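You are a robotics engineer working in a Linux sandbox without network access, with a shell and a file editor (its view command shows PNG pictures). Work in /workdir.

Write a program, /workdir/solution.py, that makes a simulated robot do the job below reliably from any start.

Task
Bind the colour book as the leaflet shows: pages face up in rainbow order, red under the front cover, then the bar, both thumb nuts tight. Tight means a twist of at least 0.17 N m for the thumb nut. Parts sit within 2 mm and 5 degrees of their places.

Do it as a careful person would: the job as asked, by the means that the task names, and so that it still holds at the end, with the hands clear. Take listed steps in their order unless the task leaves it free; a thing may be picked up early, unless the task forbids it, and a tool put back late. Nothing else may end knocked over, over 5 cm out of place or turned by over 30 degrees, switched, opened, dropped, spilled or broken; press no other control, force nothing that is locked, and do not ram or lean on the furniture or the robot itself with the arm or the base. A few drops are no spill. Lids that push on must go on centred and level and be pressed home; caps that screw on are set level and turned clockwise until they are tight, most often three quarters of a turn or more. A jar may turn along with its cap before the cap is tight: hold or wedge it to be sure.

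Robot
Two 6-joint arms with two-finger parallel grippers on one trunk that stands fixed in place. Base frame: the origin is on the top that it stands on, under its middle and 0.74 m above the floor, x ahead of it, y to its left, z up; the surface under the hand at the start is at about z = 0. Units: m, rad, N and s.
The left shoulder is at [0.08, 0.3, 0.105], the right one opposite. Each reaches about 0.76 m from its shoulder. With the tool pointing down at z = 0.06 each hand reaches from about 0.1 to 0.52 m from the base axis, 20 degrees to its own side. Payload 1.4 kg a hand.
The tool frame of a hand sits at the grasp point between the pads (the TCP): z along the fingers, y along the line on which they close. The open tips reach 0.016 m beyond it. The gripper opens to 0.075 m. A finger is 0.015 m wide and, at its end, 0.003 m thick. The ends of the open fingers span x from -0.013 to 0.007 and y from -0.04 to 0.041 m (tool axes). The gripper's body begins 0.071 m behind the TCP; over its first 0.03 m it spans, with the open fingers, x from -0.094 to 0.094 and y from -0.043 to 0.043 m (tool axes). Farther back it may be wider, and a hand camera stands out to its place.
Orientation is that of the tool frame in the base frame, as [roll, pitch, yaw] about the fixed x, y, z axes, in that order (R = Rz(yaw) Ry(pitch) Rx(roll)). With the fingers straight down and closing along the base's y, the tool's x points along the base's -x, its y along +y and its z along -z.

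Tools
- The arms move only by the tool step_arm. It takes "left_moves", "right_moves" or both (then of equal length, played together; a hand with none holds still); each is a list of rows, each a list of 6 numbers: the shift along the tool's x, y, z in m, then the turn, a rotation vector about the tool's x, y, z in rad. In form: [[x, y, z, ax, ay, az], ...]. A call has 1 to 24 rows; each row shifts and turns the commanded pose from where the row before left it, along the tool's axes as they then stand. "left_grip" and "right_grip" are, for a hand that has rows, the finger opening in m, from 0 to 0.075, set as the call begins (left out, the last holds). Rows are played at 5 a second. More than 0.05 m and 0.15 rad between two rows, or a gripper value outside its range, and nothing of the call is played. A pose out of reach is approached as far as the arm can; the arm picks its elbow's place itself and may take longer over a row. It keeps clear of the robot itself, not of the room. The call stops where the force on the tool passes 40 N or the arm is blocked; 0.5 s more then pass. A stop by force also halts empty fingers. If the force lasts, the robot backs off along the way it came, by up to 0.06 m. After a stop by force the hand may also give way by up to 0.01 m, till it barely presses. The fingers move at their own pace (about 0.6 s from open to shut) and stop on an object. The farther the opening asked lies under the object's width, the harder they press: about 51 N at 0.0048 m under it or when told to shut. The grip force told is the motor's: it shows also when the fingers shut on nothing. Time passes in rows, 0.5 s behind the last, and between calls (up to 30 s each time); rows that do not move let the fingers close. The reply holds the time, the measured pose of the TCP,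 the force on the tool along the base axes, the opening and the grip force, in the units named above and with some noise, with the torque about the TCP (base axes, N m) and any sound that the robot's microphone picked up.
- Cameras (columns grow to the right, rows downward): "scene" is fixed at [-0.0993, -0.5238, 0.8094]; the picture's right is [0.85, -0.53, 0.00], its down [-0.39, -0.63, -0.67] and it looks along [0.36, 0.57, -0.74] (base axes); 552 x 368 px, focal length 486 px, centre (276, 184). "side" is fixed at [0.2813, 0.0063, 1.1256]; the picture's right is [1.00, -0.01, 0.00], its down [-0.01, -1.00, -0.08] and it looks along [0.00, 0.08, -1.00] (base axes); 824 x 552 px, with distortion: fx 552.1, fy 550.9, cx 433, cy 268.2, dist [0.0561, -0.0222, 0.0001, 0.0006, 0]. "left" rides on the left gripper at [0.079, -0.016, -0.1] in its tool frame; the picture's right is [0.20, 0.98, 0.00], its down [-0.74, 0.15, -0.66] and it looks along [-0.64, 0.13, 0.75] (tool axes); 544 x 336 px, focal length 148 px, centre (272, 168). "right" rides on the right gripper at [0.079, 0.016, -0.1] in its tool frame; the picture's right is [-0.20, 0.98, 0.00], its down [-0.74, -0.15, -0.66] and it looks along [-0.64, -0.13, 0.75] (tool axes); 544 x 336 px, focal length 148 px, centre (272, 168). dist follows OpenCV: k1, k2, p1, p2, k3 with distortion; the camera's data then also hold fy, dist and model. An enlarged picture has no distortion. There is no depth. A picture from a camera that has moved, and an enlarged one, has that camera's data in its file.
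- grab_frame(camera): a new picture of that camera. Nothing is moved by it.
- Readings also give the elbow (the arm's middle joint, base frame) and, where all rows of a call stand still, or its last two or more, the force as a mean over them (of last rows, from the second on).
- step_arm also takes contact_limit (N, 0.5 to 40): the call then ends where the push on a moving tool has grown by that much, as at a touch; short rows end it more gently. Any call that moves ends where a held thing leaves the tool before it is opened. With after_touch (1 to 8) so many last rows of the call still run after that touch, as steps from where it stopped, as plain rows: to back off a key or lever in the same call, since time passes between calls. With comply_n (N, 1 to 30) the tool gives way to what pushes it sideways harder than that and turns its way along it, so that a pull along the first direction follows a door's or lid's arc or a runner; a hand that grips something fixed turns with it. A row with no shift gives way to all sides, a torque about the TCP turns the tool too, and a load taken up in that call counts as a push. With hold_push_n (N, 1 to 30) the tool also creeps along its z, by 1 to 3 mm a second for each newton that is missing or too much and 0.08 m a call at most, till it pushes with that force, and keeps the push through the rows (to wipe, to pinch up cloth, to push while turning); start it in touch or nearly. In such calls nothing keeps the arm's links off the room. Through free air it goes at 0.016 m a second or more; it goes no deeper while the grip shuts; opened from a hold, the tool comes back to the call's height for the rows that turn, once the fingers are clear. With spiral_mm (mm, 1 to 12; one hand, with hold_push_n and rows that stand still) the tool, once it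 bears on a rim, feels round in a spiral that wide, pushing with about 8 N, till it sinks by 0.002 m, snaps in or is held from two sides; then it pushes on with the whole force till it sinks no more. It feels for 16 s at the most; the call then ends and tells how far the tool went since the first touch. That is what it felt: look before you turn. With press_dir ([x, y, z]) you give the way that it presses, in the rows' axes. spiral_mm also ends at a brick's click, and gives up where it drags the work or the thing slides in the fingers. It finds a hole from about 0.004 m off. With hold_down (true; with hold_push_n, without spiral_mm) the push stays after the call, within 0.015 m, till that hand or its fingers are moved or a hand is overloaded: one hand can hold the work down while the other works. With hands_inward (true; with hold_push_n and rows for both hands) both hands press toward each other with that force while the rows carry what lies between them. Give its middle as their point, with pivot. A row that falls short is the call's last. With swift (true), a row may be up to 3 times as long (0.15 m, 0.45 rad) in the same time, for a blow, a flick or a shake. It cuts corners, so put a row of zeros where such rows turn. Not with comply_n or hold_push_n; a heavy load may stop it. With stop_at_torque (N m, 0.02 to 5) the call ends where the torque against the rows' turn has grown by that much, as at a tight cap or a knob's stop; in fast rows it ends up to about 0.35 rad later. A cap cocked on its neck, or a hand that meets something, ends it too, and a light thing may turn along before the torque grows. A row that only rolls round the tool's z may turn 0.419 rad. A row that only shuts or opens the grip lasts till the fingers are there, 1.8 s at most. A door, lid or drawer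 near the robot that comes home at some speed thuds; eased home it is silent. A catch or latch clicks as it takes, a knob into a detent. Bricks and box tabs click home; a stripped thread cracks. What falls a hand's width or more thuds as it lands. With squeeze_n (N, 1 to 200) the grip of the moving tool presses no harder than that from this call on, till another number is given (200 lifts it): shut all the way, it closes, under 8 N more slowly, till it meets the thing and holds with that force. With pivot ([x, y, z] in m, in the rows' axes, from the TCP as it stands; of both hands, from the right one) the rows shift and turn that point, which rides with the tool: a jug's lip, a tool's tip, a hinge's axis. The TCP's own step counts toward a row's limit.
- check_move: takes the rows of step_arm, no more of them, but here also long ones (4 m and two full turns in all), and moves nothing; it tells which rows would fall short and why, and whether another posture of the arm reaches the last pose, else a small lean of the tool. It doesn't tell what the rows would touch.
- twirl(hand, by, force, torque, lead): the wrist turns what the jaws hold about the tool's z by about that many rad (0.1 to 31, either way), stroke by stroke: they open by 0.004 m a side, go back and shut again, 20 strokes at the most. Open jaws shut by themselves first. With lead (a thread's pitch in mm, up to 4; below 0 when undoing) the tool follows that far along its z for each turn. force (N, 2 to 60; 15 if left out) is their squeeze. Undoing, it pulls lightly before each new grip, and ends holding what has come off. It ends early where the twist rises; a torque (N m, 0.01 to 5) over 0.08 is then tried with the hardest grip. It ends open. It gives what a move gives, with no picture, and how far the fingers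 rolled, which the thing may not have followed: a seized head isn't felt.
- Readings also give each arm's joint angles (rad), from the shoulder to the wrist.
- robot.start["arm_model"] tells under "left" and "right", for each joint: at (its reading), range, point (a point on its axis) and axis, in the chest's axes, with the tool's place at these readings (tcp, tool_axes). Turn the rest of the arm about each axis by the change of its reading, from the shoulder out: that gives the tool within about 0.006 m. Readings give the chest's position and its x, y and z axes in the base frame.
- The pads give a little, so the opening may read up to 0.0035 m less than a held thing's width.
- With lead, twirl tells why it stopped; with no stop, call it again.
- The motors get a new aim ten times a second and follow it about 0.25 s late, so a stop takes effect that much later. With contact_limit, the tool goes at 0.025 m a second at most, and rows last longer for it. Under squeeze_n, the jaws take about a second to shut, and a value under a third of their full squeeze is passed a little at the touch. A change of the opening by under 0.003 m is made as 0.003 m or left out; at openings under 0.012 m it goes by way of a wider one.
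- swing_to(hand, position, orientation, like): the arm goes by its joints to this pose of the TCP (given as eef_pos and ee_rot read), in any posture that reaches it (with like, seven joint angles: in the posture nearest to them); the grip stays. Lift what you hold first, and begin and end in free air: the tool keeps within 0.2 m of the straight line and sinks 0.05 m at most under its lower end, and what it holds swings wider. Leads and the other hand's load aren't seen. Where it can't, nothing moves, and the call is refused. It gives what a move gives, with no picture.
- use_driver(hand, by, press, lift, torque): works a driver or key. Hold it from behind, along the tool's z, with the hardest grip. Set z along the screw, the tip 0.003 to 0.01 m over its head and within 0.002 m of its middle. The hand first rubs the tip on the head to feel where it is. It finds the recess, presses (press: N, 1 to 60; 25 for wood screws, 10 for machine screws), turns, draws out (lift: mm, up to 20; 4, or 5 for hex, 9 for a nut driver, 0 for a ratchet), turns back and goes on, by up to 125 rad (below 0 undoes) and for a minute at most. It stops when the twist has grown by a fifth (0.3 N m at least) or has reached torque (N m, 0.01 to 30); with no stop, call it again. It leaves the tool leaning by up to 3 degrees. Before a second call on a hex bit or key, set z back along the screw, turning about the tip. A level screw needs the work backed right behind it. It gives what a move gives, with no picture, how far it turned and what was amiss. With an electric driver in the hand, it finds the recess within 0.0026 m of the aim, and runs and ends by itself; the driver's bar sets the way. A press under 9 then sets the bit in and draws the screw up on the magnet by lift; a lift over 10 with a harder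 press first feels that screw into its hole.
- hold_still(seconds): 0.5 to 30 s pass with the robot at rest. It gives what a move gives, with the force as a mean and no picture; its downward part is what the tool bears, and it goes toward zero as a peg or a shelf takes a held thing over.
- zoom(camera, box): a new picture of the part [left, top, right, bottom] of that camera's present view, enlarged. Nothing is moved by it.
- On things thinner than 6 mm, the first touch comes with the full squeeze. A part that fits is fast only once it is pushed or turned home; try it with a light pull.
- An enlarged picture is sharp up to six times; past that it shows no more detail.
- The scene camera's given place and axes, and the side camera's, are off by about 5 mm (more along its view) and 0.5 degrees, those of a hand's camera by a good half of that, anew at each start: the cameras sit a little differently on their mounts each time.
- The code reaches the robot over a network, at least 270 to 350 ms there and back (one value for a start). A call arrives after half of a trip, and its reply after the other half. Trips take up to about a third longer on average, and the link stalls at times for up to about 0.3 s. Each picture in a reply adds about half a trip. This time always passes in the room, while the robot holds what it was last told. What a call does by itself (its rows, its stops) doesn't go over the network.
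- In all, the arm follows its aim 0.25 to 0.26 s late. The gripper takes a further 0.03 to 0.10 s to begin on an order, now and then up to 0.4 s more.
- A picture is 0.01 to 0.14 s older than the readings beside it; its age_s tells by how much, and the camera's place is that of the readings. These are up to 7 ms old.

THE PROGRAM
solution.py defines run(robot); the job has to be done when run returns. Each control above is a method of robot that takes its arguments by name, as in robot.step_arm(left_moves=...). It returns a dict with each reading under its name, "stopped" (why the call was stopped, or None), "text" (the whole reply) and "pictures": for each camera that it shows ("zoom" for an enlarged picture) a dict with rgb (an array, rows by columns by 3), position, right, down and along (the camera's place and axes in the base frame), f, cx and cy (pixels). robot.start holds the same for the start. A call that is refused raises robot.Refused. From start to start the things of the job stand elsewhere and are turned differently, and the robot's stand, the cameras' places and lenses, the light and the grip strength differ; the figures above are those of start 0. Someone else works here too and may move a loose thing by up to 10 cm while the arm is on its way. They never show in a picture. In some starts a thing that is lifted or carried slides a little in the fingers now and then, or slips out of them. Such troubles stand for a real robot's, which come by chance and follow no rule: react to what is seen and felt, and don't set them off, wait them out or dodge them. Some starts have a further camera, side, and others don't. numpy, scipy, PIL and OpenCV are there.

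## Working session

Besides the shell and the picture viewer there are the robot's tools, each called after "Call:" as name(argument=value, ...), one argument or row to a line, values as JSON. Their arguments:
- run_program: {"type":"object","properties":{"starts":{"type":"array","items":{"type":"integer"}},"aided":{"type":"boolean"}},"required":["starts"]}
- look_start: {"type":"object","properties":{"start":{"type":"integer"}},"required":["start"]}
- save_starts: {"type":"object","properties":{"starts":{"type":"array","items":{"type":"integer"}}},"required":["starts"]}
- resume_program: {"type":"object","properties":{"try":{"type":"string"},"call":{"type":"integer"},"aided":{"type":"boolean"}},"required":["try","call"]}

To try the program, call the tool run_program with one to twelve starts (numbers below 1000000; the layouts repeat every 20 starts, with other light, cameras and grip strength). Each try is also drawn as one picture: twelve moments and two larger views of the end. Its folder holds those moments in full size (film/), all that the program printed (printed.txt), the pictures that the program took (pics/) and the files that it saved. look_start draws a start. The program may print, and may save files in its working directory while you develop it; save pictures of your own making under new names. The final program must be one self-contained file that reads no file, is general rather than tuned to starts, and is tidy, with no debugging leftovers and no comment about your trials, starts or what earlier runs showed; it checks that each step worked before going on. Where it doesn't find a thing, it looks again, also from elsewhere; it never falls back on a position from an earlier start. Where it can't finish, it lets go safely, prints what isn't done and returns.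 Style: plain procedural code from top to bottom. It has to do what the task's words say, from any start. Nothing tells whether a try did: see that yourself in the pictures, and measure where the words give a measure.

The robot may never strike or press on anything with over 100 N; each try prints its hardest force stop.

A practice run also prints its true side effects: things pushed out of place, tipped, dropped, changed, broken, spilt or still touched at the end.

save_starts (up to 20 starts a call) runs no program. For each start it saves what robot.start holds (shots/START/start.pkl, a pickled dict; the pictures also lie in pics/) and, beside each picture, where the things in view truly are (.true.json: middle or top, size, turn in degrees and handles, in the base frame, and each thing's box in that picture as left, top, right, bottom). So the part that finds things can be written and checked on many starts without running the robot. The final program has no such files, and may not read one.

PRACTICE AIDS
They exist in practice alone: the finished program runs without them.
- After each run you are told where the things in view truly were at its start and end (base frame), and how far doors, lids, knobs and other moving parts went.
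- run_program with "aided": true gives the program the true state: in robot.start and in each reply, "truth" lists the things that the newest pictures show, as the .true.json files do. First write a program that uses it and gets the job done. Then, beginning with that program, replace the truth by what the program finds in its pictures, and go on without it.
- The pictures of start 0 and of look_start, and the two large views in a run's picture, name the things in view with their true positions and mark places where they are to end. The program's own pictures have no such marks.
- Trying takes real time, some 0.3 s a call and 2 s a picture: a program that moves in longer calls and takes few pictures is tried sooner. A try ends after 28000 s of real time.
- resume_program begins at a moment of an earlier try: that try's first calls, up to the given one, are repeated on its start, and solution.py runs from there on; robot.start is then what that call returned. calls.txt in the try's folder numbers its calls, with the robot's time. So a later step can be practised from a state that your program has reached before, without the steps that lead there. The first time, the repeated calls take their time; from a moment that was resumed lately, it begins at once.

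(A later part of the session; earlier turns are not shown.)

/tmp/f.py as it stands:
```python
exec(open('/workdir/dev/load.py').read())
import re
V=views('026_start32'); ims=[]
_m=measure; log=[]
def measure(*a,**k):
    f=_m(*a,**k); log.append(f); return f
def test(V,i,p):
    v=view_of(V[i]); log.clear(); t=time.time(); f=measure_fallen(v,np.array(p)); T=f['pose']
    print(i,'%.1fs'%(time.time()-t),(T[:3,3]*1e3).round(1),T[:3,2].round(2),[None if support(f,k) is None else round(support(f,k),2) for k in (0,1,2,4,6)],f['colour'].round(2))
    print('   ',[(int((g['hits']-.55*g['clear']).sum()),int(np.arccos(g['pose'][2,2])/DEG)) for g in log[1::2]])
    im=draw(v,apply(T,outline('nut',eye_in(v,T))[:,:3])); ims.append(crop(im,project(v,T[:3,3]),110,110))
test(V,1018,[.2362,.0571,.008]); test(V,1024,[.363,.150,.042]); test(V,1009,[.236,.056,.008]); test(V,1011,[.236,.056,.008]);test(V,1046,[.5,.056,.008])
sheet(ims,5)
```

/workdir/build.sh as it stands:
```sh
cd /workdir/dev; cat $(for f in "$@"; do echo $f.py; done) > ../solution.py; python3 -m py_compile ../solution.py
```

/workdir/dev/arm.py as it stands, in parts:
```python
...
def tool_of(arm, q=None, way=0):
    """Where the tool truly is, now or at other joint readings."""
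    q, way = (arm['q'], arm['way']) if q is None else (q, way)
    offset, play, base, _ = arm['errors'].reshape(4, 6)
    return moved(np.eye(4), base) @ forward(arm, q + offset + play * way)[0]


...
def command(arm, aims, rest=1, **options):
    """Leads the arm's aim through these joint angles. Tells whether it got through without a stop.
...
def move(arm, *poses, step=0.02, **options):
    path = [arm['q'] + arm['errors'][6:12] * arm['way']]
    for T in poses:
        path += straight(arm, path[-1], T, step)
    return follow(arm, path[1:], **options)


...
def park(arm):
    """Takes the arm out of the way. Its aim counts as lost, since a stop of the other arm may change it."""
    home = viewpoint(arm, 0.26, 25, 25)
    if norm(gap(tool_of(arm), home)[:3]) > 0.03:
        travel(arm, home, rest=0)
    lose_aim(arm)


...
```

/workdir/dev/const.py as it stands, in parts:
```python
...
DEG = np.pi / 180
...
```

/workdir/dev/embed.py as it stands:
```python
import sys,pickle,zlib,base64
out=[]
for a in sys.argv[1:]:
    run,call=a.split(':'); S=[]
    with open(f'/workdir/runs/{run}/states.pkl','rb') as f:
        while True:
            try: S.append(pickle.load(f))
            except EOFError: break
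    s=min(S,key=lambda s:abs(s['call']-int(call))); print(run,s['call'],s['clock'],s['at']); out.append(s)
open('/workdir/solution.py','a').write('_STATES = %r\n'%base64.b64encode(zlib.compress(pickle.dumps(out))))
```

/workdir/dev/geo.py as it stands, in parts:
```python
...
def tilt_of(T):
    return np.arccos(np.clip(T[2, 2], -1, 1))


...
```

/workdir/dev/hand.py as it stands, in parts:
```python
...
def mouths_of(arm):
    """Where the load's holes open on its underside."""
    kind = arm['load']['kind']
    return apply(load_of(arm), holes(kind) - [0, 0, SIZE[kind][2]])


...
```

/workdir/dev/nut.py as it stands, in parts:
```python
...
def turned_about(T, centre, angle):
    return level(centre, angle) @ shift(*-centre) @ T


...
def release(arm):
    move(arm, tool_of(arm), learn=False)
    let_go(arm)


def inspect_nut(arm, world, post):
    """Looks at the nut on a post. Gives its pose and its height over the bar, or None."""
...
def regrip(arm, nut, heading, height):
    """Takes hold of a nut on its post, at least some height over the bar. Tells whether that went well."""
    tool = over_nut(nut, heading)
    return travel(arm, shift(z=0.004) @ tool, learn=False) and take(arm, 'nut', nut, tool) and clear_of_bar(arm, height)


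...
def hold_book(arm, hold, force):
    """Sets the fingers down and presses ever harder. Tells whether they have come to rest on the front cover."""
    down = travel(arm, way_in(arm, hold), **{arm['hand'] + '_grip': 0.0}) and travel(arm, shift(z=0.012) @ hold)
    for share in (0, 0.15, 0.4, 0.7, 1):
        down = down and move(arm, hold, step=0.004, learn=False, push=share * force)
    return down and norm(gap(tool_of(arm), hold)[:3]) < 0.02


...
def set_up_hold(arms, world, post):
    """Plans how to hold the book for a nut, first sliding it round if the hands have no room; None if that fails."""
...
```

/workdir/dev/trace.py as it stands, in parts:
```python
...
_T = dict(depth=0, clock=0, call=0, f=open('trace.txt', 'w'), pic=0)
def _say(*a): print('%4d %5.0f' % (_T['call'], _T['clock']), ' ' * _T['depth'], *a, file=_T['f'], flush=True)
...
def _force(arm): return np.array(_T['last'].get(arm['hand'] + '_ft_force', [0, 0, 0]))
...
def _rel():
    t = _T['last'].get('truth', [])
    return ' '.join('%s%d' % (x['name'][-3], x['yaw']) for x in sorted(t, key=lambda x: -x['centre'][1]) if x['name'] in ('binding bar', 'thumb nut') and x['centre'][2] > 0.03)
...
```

```bash
cd /workdir && awk '$1>=1050 && $1<=1136' runs/036*/trace.txt | grep "turn_nut\|bearing_b\|hold_book\|inspect_nut\|check_load" | cut -c1-170; awk '$1>=1074 && $1<=1082' runs/036*/trace.txt | cut -c1-190; echo; awk '$1>=1387' runs/036*/trace.txt | grep "turn_nut\|OVER\|hold_book\|STOP\|TEXT" | cut -c1-170
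```

```text
1055  1916      inspect_nut  = [(290.5 -32.4 49.4 y-110.1 t0.0) -0.0006] 
1058  1924      check_load L = v1058 (0.3 -0.7 -6.7 y-167.3 t0.7) w22.4 z [37.9] F[0 0 0]
1060  1928      turn_nut  = 0.0200 to 0.35 press 11 raw 0.12 lag -18.3 w22.4 F[-3.   1.   9.5] (289.7 -32.0 54.2 y-144.9 t179.0) n-61 b-112 n-119
1063  1933      turn_nut  = 0.0917 to 0.70 press 11 raw 0.18 lag -30.6 w22.4 F[-5.8  6.1  9.1] (290.2 -32.0 54.4 y-164.3 t179.0) n-62 b-113 n-138
1070  1943      inspect_nut  = [(289.3 -32.2 49.5 y-126.7 t0.0) -0.0007] 
1073  1947     inspect_nut  = [(330.7 54.7 49.6 y-101.5 t0.0) -0.0005] 
1074  1952   > hold_book R (254.1 -28.2 38.1 y-56.2 t120.0) 13
1082  1972   < hold_book  = True 
1086  1981      check_load L = v1086 (-0.1 -0.7 -8.1 y-169.1 t0.4) w23.8 z [38.] F[0 0 0]
1086  1981      bearing_between  = -2.3050 -132.1 deg helper (253.4 -29.4 35.9 y-56.1 t120.6) F[0 0 0]
1087  1984      turn_nut  = -0.0050 to 0.20 press -1 raw 0.11 lag -22.5 w23.0 F[-9.8  4.4 -1.8] (331.1 55.6 57.5 y-123.1 t179.8) n-62 b-114 n-139
1087  1984      bearing_between  = -2.3111 -132.4 deg helper (253.4 -29.5 35.9 y-56.1 t120.6) F[ 0.9  0.3 10.7]
1090  1988      turn_nut  = 0.3117 to 0.40 press -1 raw 0.37 lag -50.6 w22.1 F[-6.1  4.9 -1.7] (332.3 54.7 57.8 y-132.9 t179.7) n-64 b-115 n-140
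1091  1988      check_load L = v1091 (-0.9 -0.7 -8.1 y-176.5 t0.1) w22.1 z [38.1] F[0 0 0]
1105  2017     inspect_nut  = [(333.4 54.4 49.3 y-129.1 t0.0) -0.0005] 
1110  2028     inspect_nut  = [(292.5 -25.2 49.2 y-126.4 t0.0) -0.0008] 
1111  2034   > hold_book L (305.5 88.0 38.1 y-171.8 t120.0) 13
1119  2053   < hold_book  = True 
1126  2070      check_load R = v1126 (0.6 0.4 -5.8 y73.6 t0.8) w23.0 z [37.8] F[0 0 0]
1126  2070      bearing_between  = 1.4872 85.2 deg helper (303.2 88.8 35.8 y-171.7 t120.7) F[0 0 0]
1127  2073      turn_nut  = 0.0000 to 0.20 press -1 raw 0.33 lag 38.0 w22.4 F[-4.8 -9.3 -4.2] (289.2 -25.2 55.7 y-30.0 t178.2) n-67 b-118 n-143
1127  2073      bearing_between  = 1.4500 83.1 deg helper (303.1 89.2 35.9 y-171.6 t120.7) F[ 2.9 -0.3  6.3]
1128  2075      turn_nut  = 0.2050 to 0.40 press -1 raw 0.74 lag 68.4 w22.7 F[ -8.7 -10.2  -3.1] (283.7 -23.5 55.4 y-39.3 t177.2) n-71 b-122 n-149
1128  2075      bearing_between  = 1.3926 79.8 deg helper (304.1 89.5 35.5 y-171.4 t120.8) F[2.9 0.  7.2]
1129  2077      turn_nut  = 0.0000 to 0.60 press -1 raw 0.70 lag 61.5 w23.2 F[-9.3 -8.3 -3.1] (279.5 -22.6 55.9 y-50.7 t176.6) n-74 b-125 n-155
1129  2077      bearing_between  = 1.3486 77.3 deg helper (304.9 89.9 35.8 y-171.3 t120.8) F[ 2.1 -1.2  6.8]
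1130  2079      turn_nut  = -0.0300 to 0.80 press -1 raw 0.64 lag 51.7 w24.1 F[-9.8 -6.4 -2.6] (277.1 -23.0 56.8 y-62.5 t176.3) n-76 b-127 n-158
1130  2079      bearing_between  = 1.3265 76.0 deg helper (305.3 90.1 35.9 y-171.3 t120.8) F[ 1.7 -0.5  8.3]
1131  2081      turn_nut  = -0.4400 to 1.00 press -1 raw 0.20 lag 17.0 w23.5 F[-8.9 -7.3 -3.3] (282.4 -23.5 56.9 y-76.6 t177.1) n-73 b-124 n-156
1131  2081      bearing_between  = 1.3583 77.8 deg helper (306.8 89.8 35.8 y-171.2 t120.7) F[ 2.6 -1.6  6.6]
1132  2083      turn_nut  = -0.0950 to 1.20 press -1 raw 0.45 lag 39.6 w22.4 F[-9.5 -6.4 -3.7] (285.0 -23.9 56.2 y-86.7 t177.8) n-71 b-123 n-155
1132  2083      bearing_between  = 1.3773 78.9 deg helper (307.3 89.8 35.8 y-171.2 t120.8) F[ 2.9 -1.3  6.4]
1133  2085      turn_nut  = 0.1000 to 1.40 press -1 raw 0.74 lag 66.4 w22.7 F[-11.6  -6.3  -2.6] (279.6 -22.6 56.0 y-95.6 t177.5) n-75 b-126 n-160
1133  2085      bearing_between  = 1.3253 75.9 deg helper (307.9 90.4 35.9 y-171.0 t120.8) F[1.9 0.9 7.2]
1134  2087      turn_nut  = 0.1500 to 1.60 press -1 raw 0.82 lag 56.2 w23.0 F[-13.6  -7.7  -4.6] (274.6 -19.0 56.8 y-107.1 t176.9) n-82 b-133 n-168
1134  2087      bearing_between  = 1.2275 70.3 deg helper (313.7 90.5 36.4 y-170.5 t120.9) F[ 3.9 -0.4  6. ]
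1074  1952     travel L (295.6 409.9 120.0 y-155.0 t174.3) = True [  2.4   3.3   3.2   6.9 -11.9   8.8]
1074  1952   > hold_book R (254.1 -28.2 38.1 y-56.2 t120.0) 13
1075  1953      set_aim R = None 
1076  1957      travel R (216.9 -80.3 120.0 y-125.5 t174.3) = True [  1.1   2.1   0.2   6.3  -0.5 -13.1]
1077  1962      travel R (254.1 -28.2 50.1 y-56.2 t120.0) = True [  0.9  -2.   -1.5 -12.   -4.2   4.6]
1078  1964      move R (254.1 -28.2 38.1 y-56.2 t120.0) = True (array([ 1.4, -0.8,  1.7,  3.2, -4.3, -8.3]), array([2.2, 0.4, 3.9]))
1079  1966      move R (254.1 -28.2 38.1 y-56.2 t120.0) = True (array([ 1.4, -0.6,  1.2,  4.7, -3.6, -7.7]), array([ 0.2, -4. ,  3.3]))
1080  1968      move R (254.1 -28.2 38.1 y-56.2 t120.0) = True (array([ 0.7, -0.1,  0.4,  4. ,  0.1, -4.6]), array([ 2.6, -0.9,  5. ]))
1081  1970      move R (254.1 -28.2 38.1 y-56.2 t120.0) = True (array([-0.4, -0. , -0.7,  4.1,  3.9, -1.9]), array([2.9, 0. , 9.4]))
1082  1972      move R (254.1 -28.2 38.1 y-56.2 t120.0) = True (array([-1. , -1. , -2.3, -3.7,  8.3,  0.3]), array([ 0.3, -0.3, 11.3]))
1082  1972   < hold_book  = True 
1082  1972   > turn_till_tight L R (330.7 54.7 49.6 y-101.5 t0.0) [1.1827 1.0954 1.0081 0.9209 0.8336 0.7463 0.6591 0.5718 0.4845]

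1391  2692   > hold_book R (279.7 -45.6 38.1 y149.9 t120.0) 13
1399  2712   < hold_book  = True 
1407  2728      turn_nut  = 0.3917 to 0.20 press -1 raw 0.43 lag -60.7 w23.0 F[-6.5  1.3 -2.1] (322.7 57.2 57.8 y-121.3 t179.1) n-46 b-96 n-160
1422  2758  OVER more
1428  2774  > hold_book L (292.9 74.1 38.1 y-154.9 t120.0) 22
1436  2794  < hold_book  = True 
1444  2813    turn_nut  = -0.2750 to 0.20 press -1 raw 0.34 lag 38.7 w23.5 F[-6.5 -8.3 -4.2] (318.3 -30.6 56.2 y-33.4 t178.9) n-46 b-96 n-161
1445  2815    turn_nut  = -0.4650 to 0.40 press -1 raw 0.15 lag 24.3 w22.4 F[-5.6 -6.3 -3.6] (316.3 -29.4 56.1 y-45.4 t178.9) n-46 b-96 n-161
1446  2817    turn_nut  = 0.1250 to 0.60 press -1 raw 0.74 lag 79.9 w22.4 F[-8.5 -7.5 -4.2] (311.9 -28.0 56.2 y-53.1 t178.1) n-48 b-98 n-163
1447  2819    turn_nut  = 0.1150 to 0.80 press -1 raw 0.73 lag 63.9 w23.0 F[-10.7  -9.4  -4.4] (308.2 -26.6 56.3 y-65.0 t177.7) n-50 b-100 n-167
1448  2821    turn_nut  = -0.5750 to 1.00 press -1 raw 0.04 lag 15.6 w7.8 F[-9.5 -4.2 -2.5] (309.4 -15.6 57.6 y-78.9 t176.6) n-48 b-98 n-166
1449  2823  STOP step_arm stopped in row 1 (right hand): the held thing left the tool; the commanded pose is now the measured one
1449  2823    turn_nut  = None to 1.20 press -1 raw -0.01 lag 0.0 w0.0 F[-0.4  0.9  0.6] (310.4 -11.6 58.5 y-80.5 t175.9) n-47 b-97 n-165
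```

View /workdir/runs/036_start45/film.png

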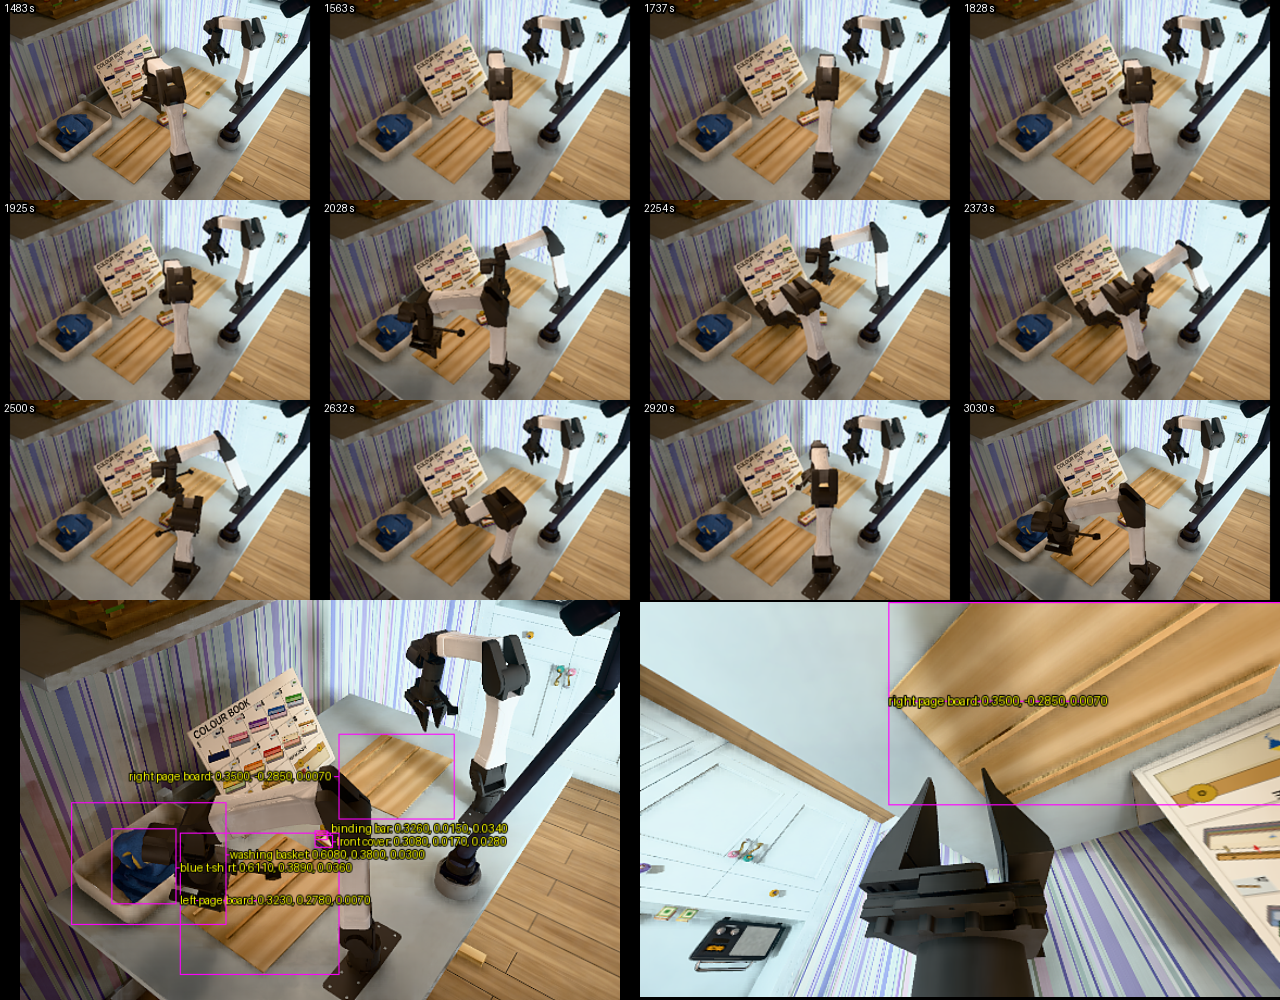

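```bash
cd /workdir && cat > dev/e16.py <<'EOF'


def experiment(arms, world):
    helper, hold, arm, headings = set_up_hold(arms, world, 0)
    park(helper); nut, _ = inspect_nut(arm, world, 0)
    yaw = max((t for t in _T['last']['truth'] if t['name'] == 'thumb nut'), key=lambda t: t['centre'][1])['yaw']
    park(arm)
    hold_book(helper, hold, 5)
    heading = (yaw + 21 + 10) % 45 - 10
    regrip(arm, nut, heading * DEG, 0)
    tool, centre, S = tool_of(arm), mouths_of(arm)[0], dict(a=0)

    def go(step, n, press, top=0.5):
        for k in range(n):
            S['a'] += step
            move(arm, turned_about(tool, centre, -S['a']), learn=False, push=press)
            r = arm['twist']; command(arm, []); r = (r + arm['twist']) / 2
            t = [int(x[1:]) for x in _rel().split()]
            _say('OVER', 'a %.0f raw %.2f' % (S['a'] / DEG, r), _force(arm), 'H%.0f' % _force(helper)[2], 'w%.1f z%.1f t%.1f' % (arm['width'] * 1e3, tool_of(arm)[2, 3] * 1e3, 180 - tilt_of(tool_of(arm)) / DEG), 'bar', t[1], 'rel', (t[0] - t[1] + 180) % 360 - 180)
            if abs(r) > top: break

    def cycle(press):
        a = S['a']
        go(0.07, 5, press); go(-0.12, 8, press); go((a - S['a']) / 5, 5, press)

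    _say('OVER hold 5'); cycle(0)
    _say('OVER hold 5 press 15'); cycle(15)
    go(0, 1, 0)
    for f in (9, 14): move(helper, hold, learn=False, push=f)
    _say('OVER hold 14'); cycle(0)
    for f in (9, 4): move(helper, hold, learn=False, push=f)
    _say('OVER hold 4'); go(0.15, 15, 0)
    release(arm)
EOF
sh build.sh const geo vis det arm seek hand nut trace e16 && python3 dev/embed.py 036_start45:1070
```

```text
036_start45 1070 1942.8 ('tighten', 0)
```

Call:
resume_program(
  try="036_start45",
  call=1070,
  aided=true,
)

```text
start 45: the program ran to its end; ended at 2140 s after 119 calls; force stops 0; side effects: cb cover is still touched; picture: runs/037_start45/film.png
truly, at the start (base frame, m): back cover middle [0.347, -0.005, 0.024], turned -90.0 degrees; pink page middle [0.364, 0.222, 0.016], turned -1.0 degrees; purple page middle [0.39, -0.411, 0.016], turned 0.0 degrees; blue page middle [0.39, -0.159, 0.016], turned 0.0 degrees; green page middle [0.366, 0.39, 0.016], turned -1.0 degrees; yellow page middle [0.362, 0.138, 0.016], turned -1.0 degrees; orange page middle [0.39, -0.327, 0.016], turned 0.0 degrees; red page middle [0.365, 0.306, 0.016], turned -1.0 degrees; front cover middle [0.39, -0.243, 0.016], turned 0.0 degrees; binding bar middle [0.239, 0.216, 0.01], turned -91.0 degrees; thumb nut middle [0.265, -0.175, 0.012], turned 180.0 degrees; thumb nut middle [0.249, -0.254, 0.012], turned -29.0 degrees; right page board middle [0.35, -0.285, 0.007], turned -90.0 degrees; left page board middle [0.324, 0.265, 0.007], turned -91.0 degrees; blue t-shirt middle [0.611, 0.389, 0.036], its own corners (two of the hem, then the upper outer ends) [[0.532, 0.385, 0.005], [0.604, 0.393, 0.005], [0.66, 0.291, 0.005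], [0.556, 0.466, 0.005]], the middle of its top edge [0.695, 0.367, 0.009], 21% lying open; washing basket middle [0.608, 0.38, 0.03], turned -90.0 degrees
truly, at the end (base frame, m): back cover middle [0.304, 0.028, 0.024], turned -136.0 degrees; pink page middle [0.304, 0.028, 0.006], turned -135.0 degrees; purple page middle [0.304, 0.028, 0.009], turned -136.0 degrees; blue page middle [0.304, 0.028, 0.012], turned -135.0 degrees; green page middle [0.304, 0.029, 0.015], turned -136.0 degrees; yellow page middle [0.304, 0.028, 0.018], turned -136.0 degrees; orange page middle [0.304, 0.028, 0.021], turned -135.0 degrees; red page middle [0.304, 0.029, 0.024], turned -136.0 degrees; front cover middle [0.304, 0.029, 0.028], turned -136.0 degrees; binding bar middle [0.317, 0.016, 0.034], turned -136.0 degrees; thumb nut middle [0.351, 0.049, 0.044], turned 171.0 degrees; thumb nut middle [0.282, -0.018, 0.044], turned -160.0 degrees; left page board middle [0.324, 0.271, 0.007], turned -91.0 degrees; colour book leaflet middle [0.602, -0.028, 0.133], turned -87.0 degrees; right page board middle [0.35, -0.285, 0.007], turned -90.0 degrees; washing basket middle [0.608, 0.38, 0.03], turned -90.0 degrees
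```

```bash
cd /workdir && head -3 runs/036*/calls.txt; cat runs/037*/printed.txt; grep -h "OVER\|TEXT\|STOP" runs/037*/trace.txt | cut -c18-150
```

```text
1 1.0 s swing_to
2 3.6 s step_arm
3 4.0 s zoom
hold 5
a 4 raw 0.39 [-4.6  3.   0.8] H8 w22.4 z55.4 t1.1 bar -115 rel 51
a 8 raw 0.42 [-7.7  4.9 -0.7] H7 w22.4 z56.0 t0.7 bar -118 rel 51
a 12 raw 0.52 [-5.8  5.7  0.6] H7 w22.4 z55.6 t0.2 bar -120 rel 50
a 5 raw -0.24 [ 4.2 -4.3  0.3] H7 w22.1 z56.1 t0.4 bar -119 rel 51
a -2 raw -0.33 [ 5.9 -5.4  0.8] H7 w22.1 z56.1 t1.5 bar -115 rel 51
a -9 raw -0.42 [ 6.1 -6.2  1.9] H6 w22.4 z56.0 t2.5 bar -111 rel 52
a -15 raw -0.45 [ 3.7 -5.6  0.3] H7 w22.4 z56.0 t3.4 bar -107 rel 54
a -22 raw -0.51 [ 4.9 -5.5  2.9] H6 w22.4 z56.2 t4.5 bar -103 rel 56
a -18 raw -0.03 [-11.6   5.5  -1. ] H6 w22.4 z55.6 t3.8 bar -106 rel 57
a -13 raw -0.01 [-10.8   6.7  -1.1] H6 w22.4 z55.6 t2.8 bar -109 rel 56
a -9 raw 0.24 [-6.6  6.3  1. ] H5 w22.4 z55.7 t2.2 bar -111 rel 56
a -4 raw 0.31 [-7.6  6.5 -1. ] H6 w22.1 z55.5 t1.4 bar -113 rel 56
a 0 raw 0.40 [-3.7  4.   0.5] H6 w22.1 z55.4 t0.5 bar -116 rel 56
hold 5 press 15
a 4 raw 0.55 [-4.4  4.2 12.9] H7 w22.4 z53.1 t0.7 bar -116 rel 54
a -3 raw -0.34 [ 6.5 -5.4 12.4] H6 w22.1 z53.0 t0.1 bar -116 rel 54
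a -10 raw -0.57 [ 4.7 -3.8 12.3] H7 w22.4 z52.8 t0.6 bar -116 rel 57
a -8 raw -0.15 [-6.5  3.2 11.8] H6 w22.4 z52.5 t1.0 bar -115 rel 57
a -6 raw 0.23 [ 3.7 -3.4  9.2] H7 w22.4 z52.8 t1.0 bar -115 rel 57
a -4 raw 0.30 [ 1.3 -2.4  7.9] H6 w22.1 z52.6 t0.8 bar -116 rel 57
a -2 raw 0.39 [-6.5  2.8  8.2] H6 w22.1 z51.7 t0.6 bar -116 rel 57
a 0 raw 0.42 [-4.3  5.2 12.3] H6 w22.1 z52.5 t0.9 bar -116 rel 56
a 0 raw 0.26 [ 6.6 -3.1 -0.6] H6 w22.1 z55.2 t0.8 bar -116 rel 55
hold 14
a 4 raw 0.53 [-2.7  1.1 -2.9] H9 w22.4 z54.3 t0.4 bar -117 rel 55
a -3 raw -0.27 [ 8.2 -5.7  0.5] H8 w22.1 z54.9 t0.5 bar -116 rel 55
a -10 raw -0.36 [ 7.9 -4.7  0.9] H9 w22.4 z55.1 t1.5 bar -113 rel 56
a -17 raw -0.46 [ 6.  -4.9 -0.4] H8 w22.4 z54.6 t2.1 bar -110 rel 58
a -23 raw -0.51 [ 5.1 -3.4  0.1] H9 w22.4 z54.8 t2.7 bar -107 rel 61
a -19 raw 0.07 [-10.2   5.7  -0.2] H8 w22.4 z54.5 t2.6 bar -109 rel 62
a -14 raw 0.26 [-9.8  7.2 -1.5] H9 w22.4 z54.5 t2.2 bar -110 rel 61
a -9 raw 0.38 [-7.6  5.8 -0.4] H9 w22.1 z54.7 t1.4 bar -112 rel 61
a -5 raw 0.48 [-6.1  4.9 -0.1] H9 w22.4 z55.0 t0.9 bar -114 rel 60
a 0 raw 0.53 [-7.3  4.8 -1.8] H9 w22.4 z54.9 t0.5 bar -116 rel 58
hold 4
a 9 raw 0.46 [-5.6  5.1 -0.8] H4 w22.4 z55.7 t1.3 bar -123 rel 56
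a 17 raw 0.49 [-5.4  4.6 -2.3] H3 w22.4 z56.0 t2.7 bar -130 rel 55
a 26 raw 0.50 [-4.   4.  -0.3] H3 w22.4 z56.5 t3.9 bar -137 rel 54
a 34 raw 0.29 [1.9 0.  2.8] H1 w22.4 z54.8 t2.5 bar -134 rel 41
a 43 raw 0.26 [ 5.4 -2.8  1.5] H2 w22.4 z55.3 t2.4 bar -133 rel 31
a 52 raw 0.29 [ 9.9 -7.6  1.1] H3 w22.4 z55.0 t2.2 bar -133 rel 22
a 60 raw 0.28 [ 8.1 -6.3 -0.7] H2 w22.4 z55.4 t2.2 bar -132 rel 13
a 69 raw 0.33 [10.7 -8.2  2. ] H3 w22.4 z55.3 t2.4 bar -132 rel 4
a 77 raw 0.34 [10.3 -9.3  1.6] H3 w22.4 z55.4 t2.1 bar -132 rel -5
a 86 raw 0.38 [10.3 -8.5  1.6] H4 w22.4 z54.9 t2.3 bar -132 rel -13
a 95 raw 0.32 [10.2 -7.9  1.6] H2 w22.4 z55.0 t2.6 bar -133 rel -21
a 103 raw 0.36 [ 8.6 -7.9  0.7] H2 w22.4 z55.0 t2.7 bar -133 rel -30
a 112 raw 0.38 [ 8.7 -8.5  1.5] H3 w22.4 z55.4 t3.2 bar -134 rel -37
a 120 raw 0.39 [ 8.3 -7.7  0. ] H3 w22.4 z55.7 t3.6 bar -135 rel -45
a 129 raw 0.41 [ 8.9 -7.7  0.8] H4 w22.4 z55.9 t3.7 bar -136 rel -53
```

```bash
cd /workdir && ls && ls dev && wc -l dev/*.py && cat build.sh && cat dev/const.py
```

```text
__pycache__
build.sh
dev
mont.py
pics
runs
shots
solution.py
start0
arm.py
cal1.py
cal2.py
col.pkl
const.py
det.py
e1.py
e10.py
e11.py
e12.py
e13.py
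e14.py
e15.py
e16.py
e2.py
e3.py
e4.py
e5.py
e6.py
e7.py
e8.py
e9.py
ed.py
embed.py
err.py
geo.py
hand.py
kin.py
l1.py
l2.py
l3.py
l4.py
load.py
lows.py
lows2.py
mkstate.py
n1.py
nut.py
nut_pre035.txt
nuts.py
old026
old029
p1.py
seek.py
show.sh
sol_026.txt
sol_029.txt
stat.py
t.sh
trace.py
vis.py
vis0.py
   366 dev/arm.py
    41 dev/cal1.py
    45 dev/cal2.py
    76 dev/const.py
   117 dev/det.py
    37 dev/e1.py
    19 dev/e10.py
    24 dev/e11.py
    47 dev/e12.py
    43 dev/e13.py
    12 dev/e14.py
    23 dev/e15.py
    33 dev/e16.py
    70 dev/e2.py
    85 dev/e3.py
   111 dev/e4.py
    27 dev/e5.py
    45 dev/e6.py
    50 dev/e7.py
    16 dev/e8.py
    36 dev/e9.py
     8 dev/ed.py
    10 dev/embed.py
    14 dev/err.py
    61 dev/geo.py
   435 dev/hand.py
    42 dev/kin.py
    28 dev/l1.py
    31 dev/l2.py
    29 dev/l3.py
    20 dev/l4.py
    36 dev/load.py
    24 dev/lows.py
    19 dev/lows2.py
    27 dev/mkstate.py
   123 dev/n1.py
   415 dev/nut.py
    22 dev/nuts.py
    29 dev/p1.py
   205 dev/seek.py
    17 dev/stat.py
   110 dev/trace.py
   251 dev/vis.py
    27 dev/vis0.py
  3306 total
cd /workdir/dev; cat $(for f in "$@"; do echo $f.py; done) > ../solution.py; python3 -m py_compile ../solution.py
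"""Binds the colour book: threads the pages, the front cover and the bar on the posts, and tightens both nuts.

Each hand's camera finds the parts by their outlines, and the same sightings calibrate the arms.
Units are m, rad, N and s. Poses are 4 x 4 matrices in the base frame.
"""
from itertools import product

import cv2
import numpy as np
from scipy.optimize import linear_sum_assignment
from scipy.spatial.transform import Rotation

inv = np.linalg.inv
norm = np.linalg.norm
MM = 0.001
DEG = np.pi / 180

# The kit. The layers are listed from the back cover up, as the leaflet shows them.
LAYERS = ['pink page', 'purple page', 'blue page', 'green page', 'yellow page', 'orange page', 'red page',
          'front cover', 'bar']
NUTS = ['first nut', 'second nut']
HUE_AND_SATURATION = {'pink page': (-14, 0.44), 'purple page': (-79, 0.58), 'blue page': (-143, 0.65),
                      'green page': (104, 0.7), 'yellow page': (44, 0.75), 'orange page': (26, 0.8),
                      'red page': (7, 0.85), 'front cover': (40, 0.2)}
SIZE = {'page': (0.150, 0.054, 0.003), 'front cover': (0.150, 0.054, 0.004), 'back cover': (0.150, 0.054, 0.005),
        'bar': (0.150, 0.018, 0.008), 'nut': (0.0253, 0.0253, 0.012)}
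LAID_OUT_ON = {'page': 0.014, 'front cover': 0.014, 'back cover': 0.0, 'bar': 0.006, 'nut': 0.006}
HOLE_X, HOLE_Y, HOLE_RADIUS, BORE_RADIUS = 0.048, 0.018, 0.0035, 0.0033
NUT_FLATS, NUT_WHEEL, BOSS_RADIUS, LEAD_IN, PITCH = 14, 0.0091, 0.007, 0.0043, 0.001
POST_RADIUS, POST_LENGTH, THREAD_LENGTH, TIP_RADIUS, CHAMFER = 0.00295, 0.043, 0.011, 0.002, 0.0015

# The robot. A finger's outline is given from its inner face, in tool axes.
JOINTS = [0, 1, 3, 4, 5, 6]
FRICTION = np.array([[-5, -21, -19, -18, -16, -16], [5, 17, 14, 16, 16, 15]]) / 1000
STIFFNESS = np.array([80, 80, 80, 10, 10, 10])
FRICTION_MARGIN, LEAST_CREEP = np.array([2, 2, 2, 4, 4, 4]) / 1000, 0.0018
ERROR_MEAN = np.r_[np.zeros(6), -0.003, -0.001, 0, -0.001, -0.002, -0.0015, np.zeros(12)]
ERROR_SPREAD = np.r_[[0.025] * 5, 0.05, 0.002, 0.001, 0.0005, 0.001, 0.002, 0.001, [6 * MM] * 3, 0.01, 0.025, 0.025,
                     [0.5 * MM] * 3, [0.006] * 3]
FINGER = MM * np.array([[6.1, 25.1, -55.3], [5.8, 7.7, -13.3], [5.7, 2.9, 13.6], [6.0, 0.5, 15.7],
                        [-6.4, 0.0, 13.4], [-60.6, 2.4, -48.0], [-60.6, 2.4, -66.0], [12.0, 27.0, -68.0]])
FINGER_EDGES = [(12, 0.3, 0.95), (14, 0.0, 1.0), (1, 0.5, 0.5), (3, 0.2, 0.8), (14, 0.02, 0.6)]
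PALM = np.array([[x, y, z] for x, z in ((-0.08, -0.06), (0.02, -0.073), (0.02, -0.12), (-0.08, -0.12))
                 for y in (-0.06, 0.06)])
BODY = np.array([[x, y, z] for x in np.linspace(-0.094, 0.094, 7) for y in (-0.043, 0, 0.043) for z in (-0.071, -0.13)])
HAND_BALLS = MM * np.array([[0, 0, 2, 16], [-15, 0, -24, 26], [-50, 0, -32, 20], [-44, 0, -100, 34], [-44, 0, -165, 60],
                            [-44, 0, -240, 50], [35, 0, -105, 20], [79, 0, -100, 30]]
                           + [[x, y, -58, 24] for x in (-76, -44, -12) for y in (-27, 27)])
FINGERTIP, WRIST = 0.0157, (-0.044, 0, -0.24)
OPEN, TRAVEL_HEIGHT, EASY_REACH, FULL_REACH, MOST_LEAN = 0.075, 0.08, 0.378, 0.5, 40 * DEG

# How each kind is handled: how far below its top the fingertips go, the squeeze, and where it waits beside the posts.
GRIP_DEPTH = {'page': 0.0055, 'front cover': 0.0065, 'bar': 0.0062, 'nut': 0.008}
SQUEEZE = {'page': 35, 'front cover': 35, 'bar': 35, 'nut': 50}
ASIDE = {'page': 0.0155, 'front cover': 0.0155, 'bar': 0.045}
HOVER = 0.035

# How far over the posts' tips, and over the steps under their threads, a part is lined up before it is lowered.
OVER_TIPS, OVER_STEPS = 0.0022, {'page': 0.0037, 'front cover': 0.0037, 'bar': 0.0022}

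# A hand presses on a nut while it runs it down, so that the book stays put, until it feels the twist of its seating.
# That press adds to the twist. So the nut is tightened without it, while the other hand holds the book down.
PRESS, SEATED, TIGHT, HOLD_DOWN, HOLD_LEAN = 11, 0.05, 0.28, (13, 19), 60 * DEG

# Places to look from, for the left arm: distance from its shoulder, bearing and the tool's heading in degrees.
VIEWPOINTS = [(0.27, 0, 0), (0.30, 35, 10), (0.18, 5, 35), (0.21, -35, -50), (0.32, -35, 0), (0.33, -42, -85),
              (0.30, -62, -55), (0.17, -45, -30), (0.34, -10, 40), (0.34, 15, -40), (0.21, 55, 55), (0.35, 45, 90)]
SURVEYED = 6

# Pictures. Spreads tell how far a guessed pose may be off, as shifts and turns.
OPPONENT = np.array([[0.2, 0.7, 0.4], [0.2, -0.7, 0.4], [0.2, 0, -0.8]], np.float32)
FAINT_EDGE, EDGE_NOISE = 2.5, 0.8
ROUGH = np.array([6 * MM, 6 * MM, 7 * MM, 0.05, 0.05, 0.06])
NEAR = np.array([3 * MM, 3 * MM, 2 * MM, 0.03, 0.03, 0.03])
LEVEL = np.array([1, 1, 0.4, 0.15, 0.15, 1])
HALF_TURN = np.diag([-1.0, -1.0, 1.0, 1.0])
```

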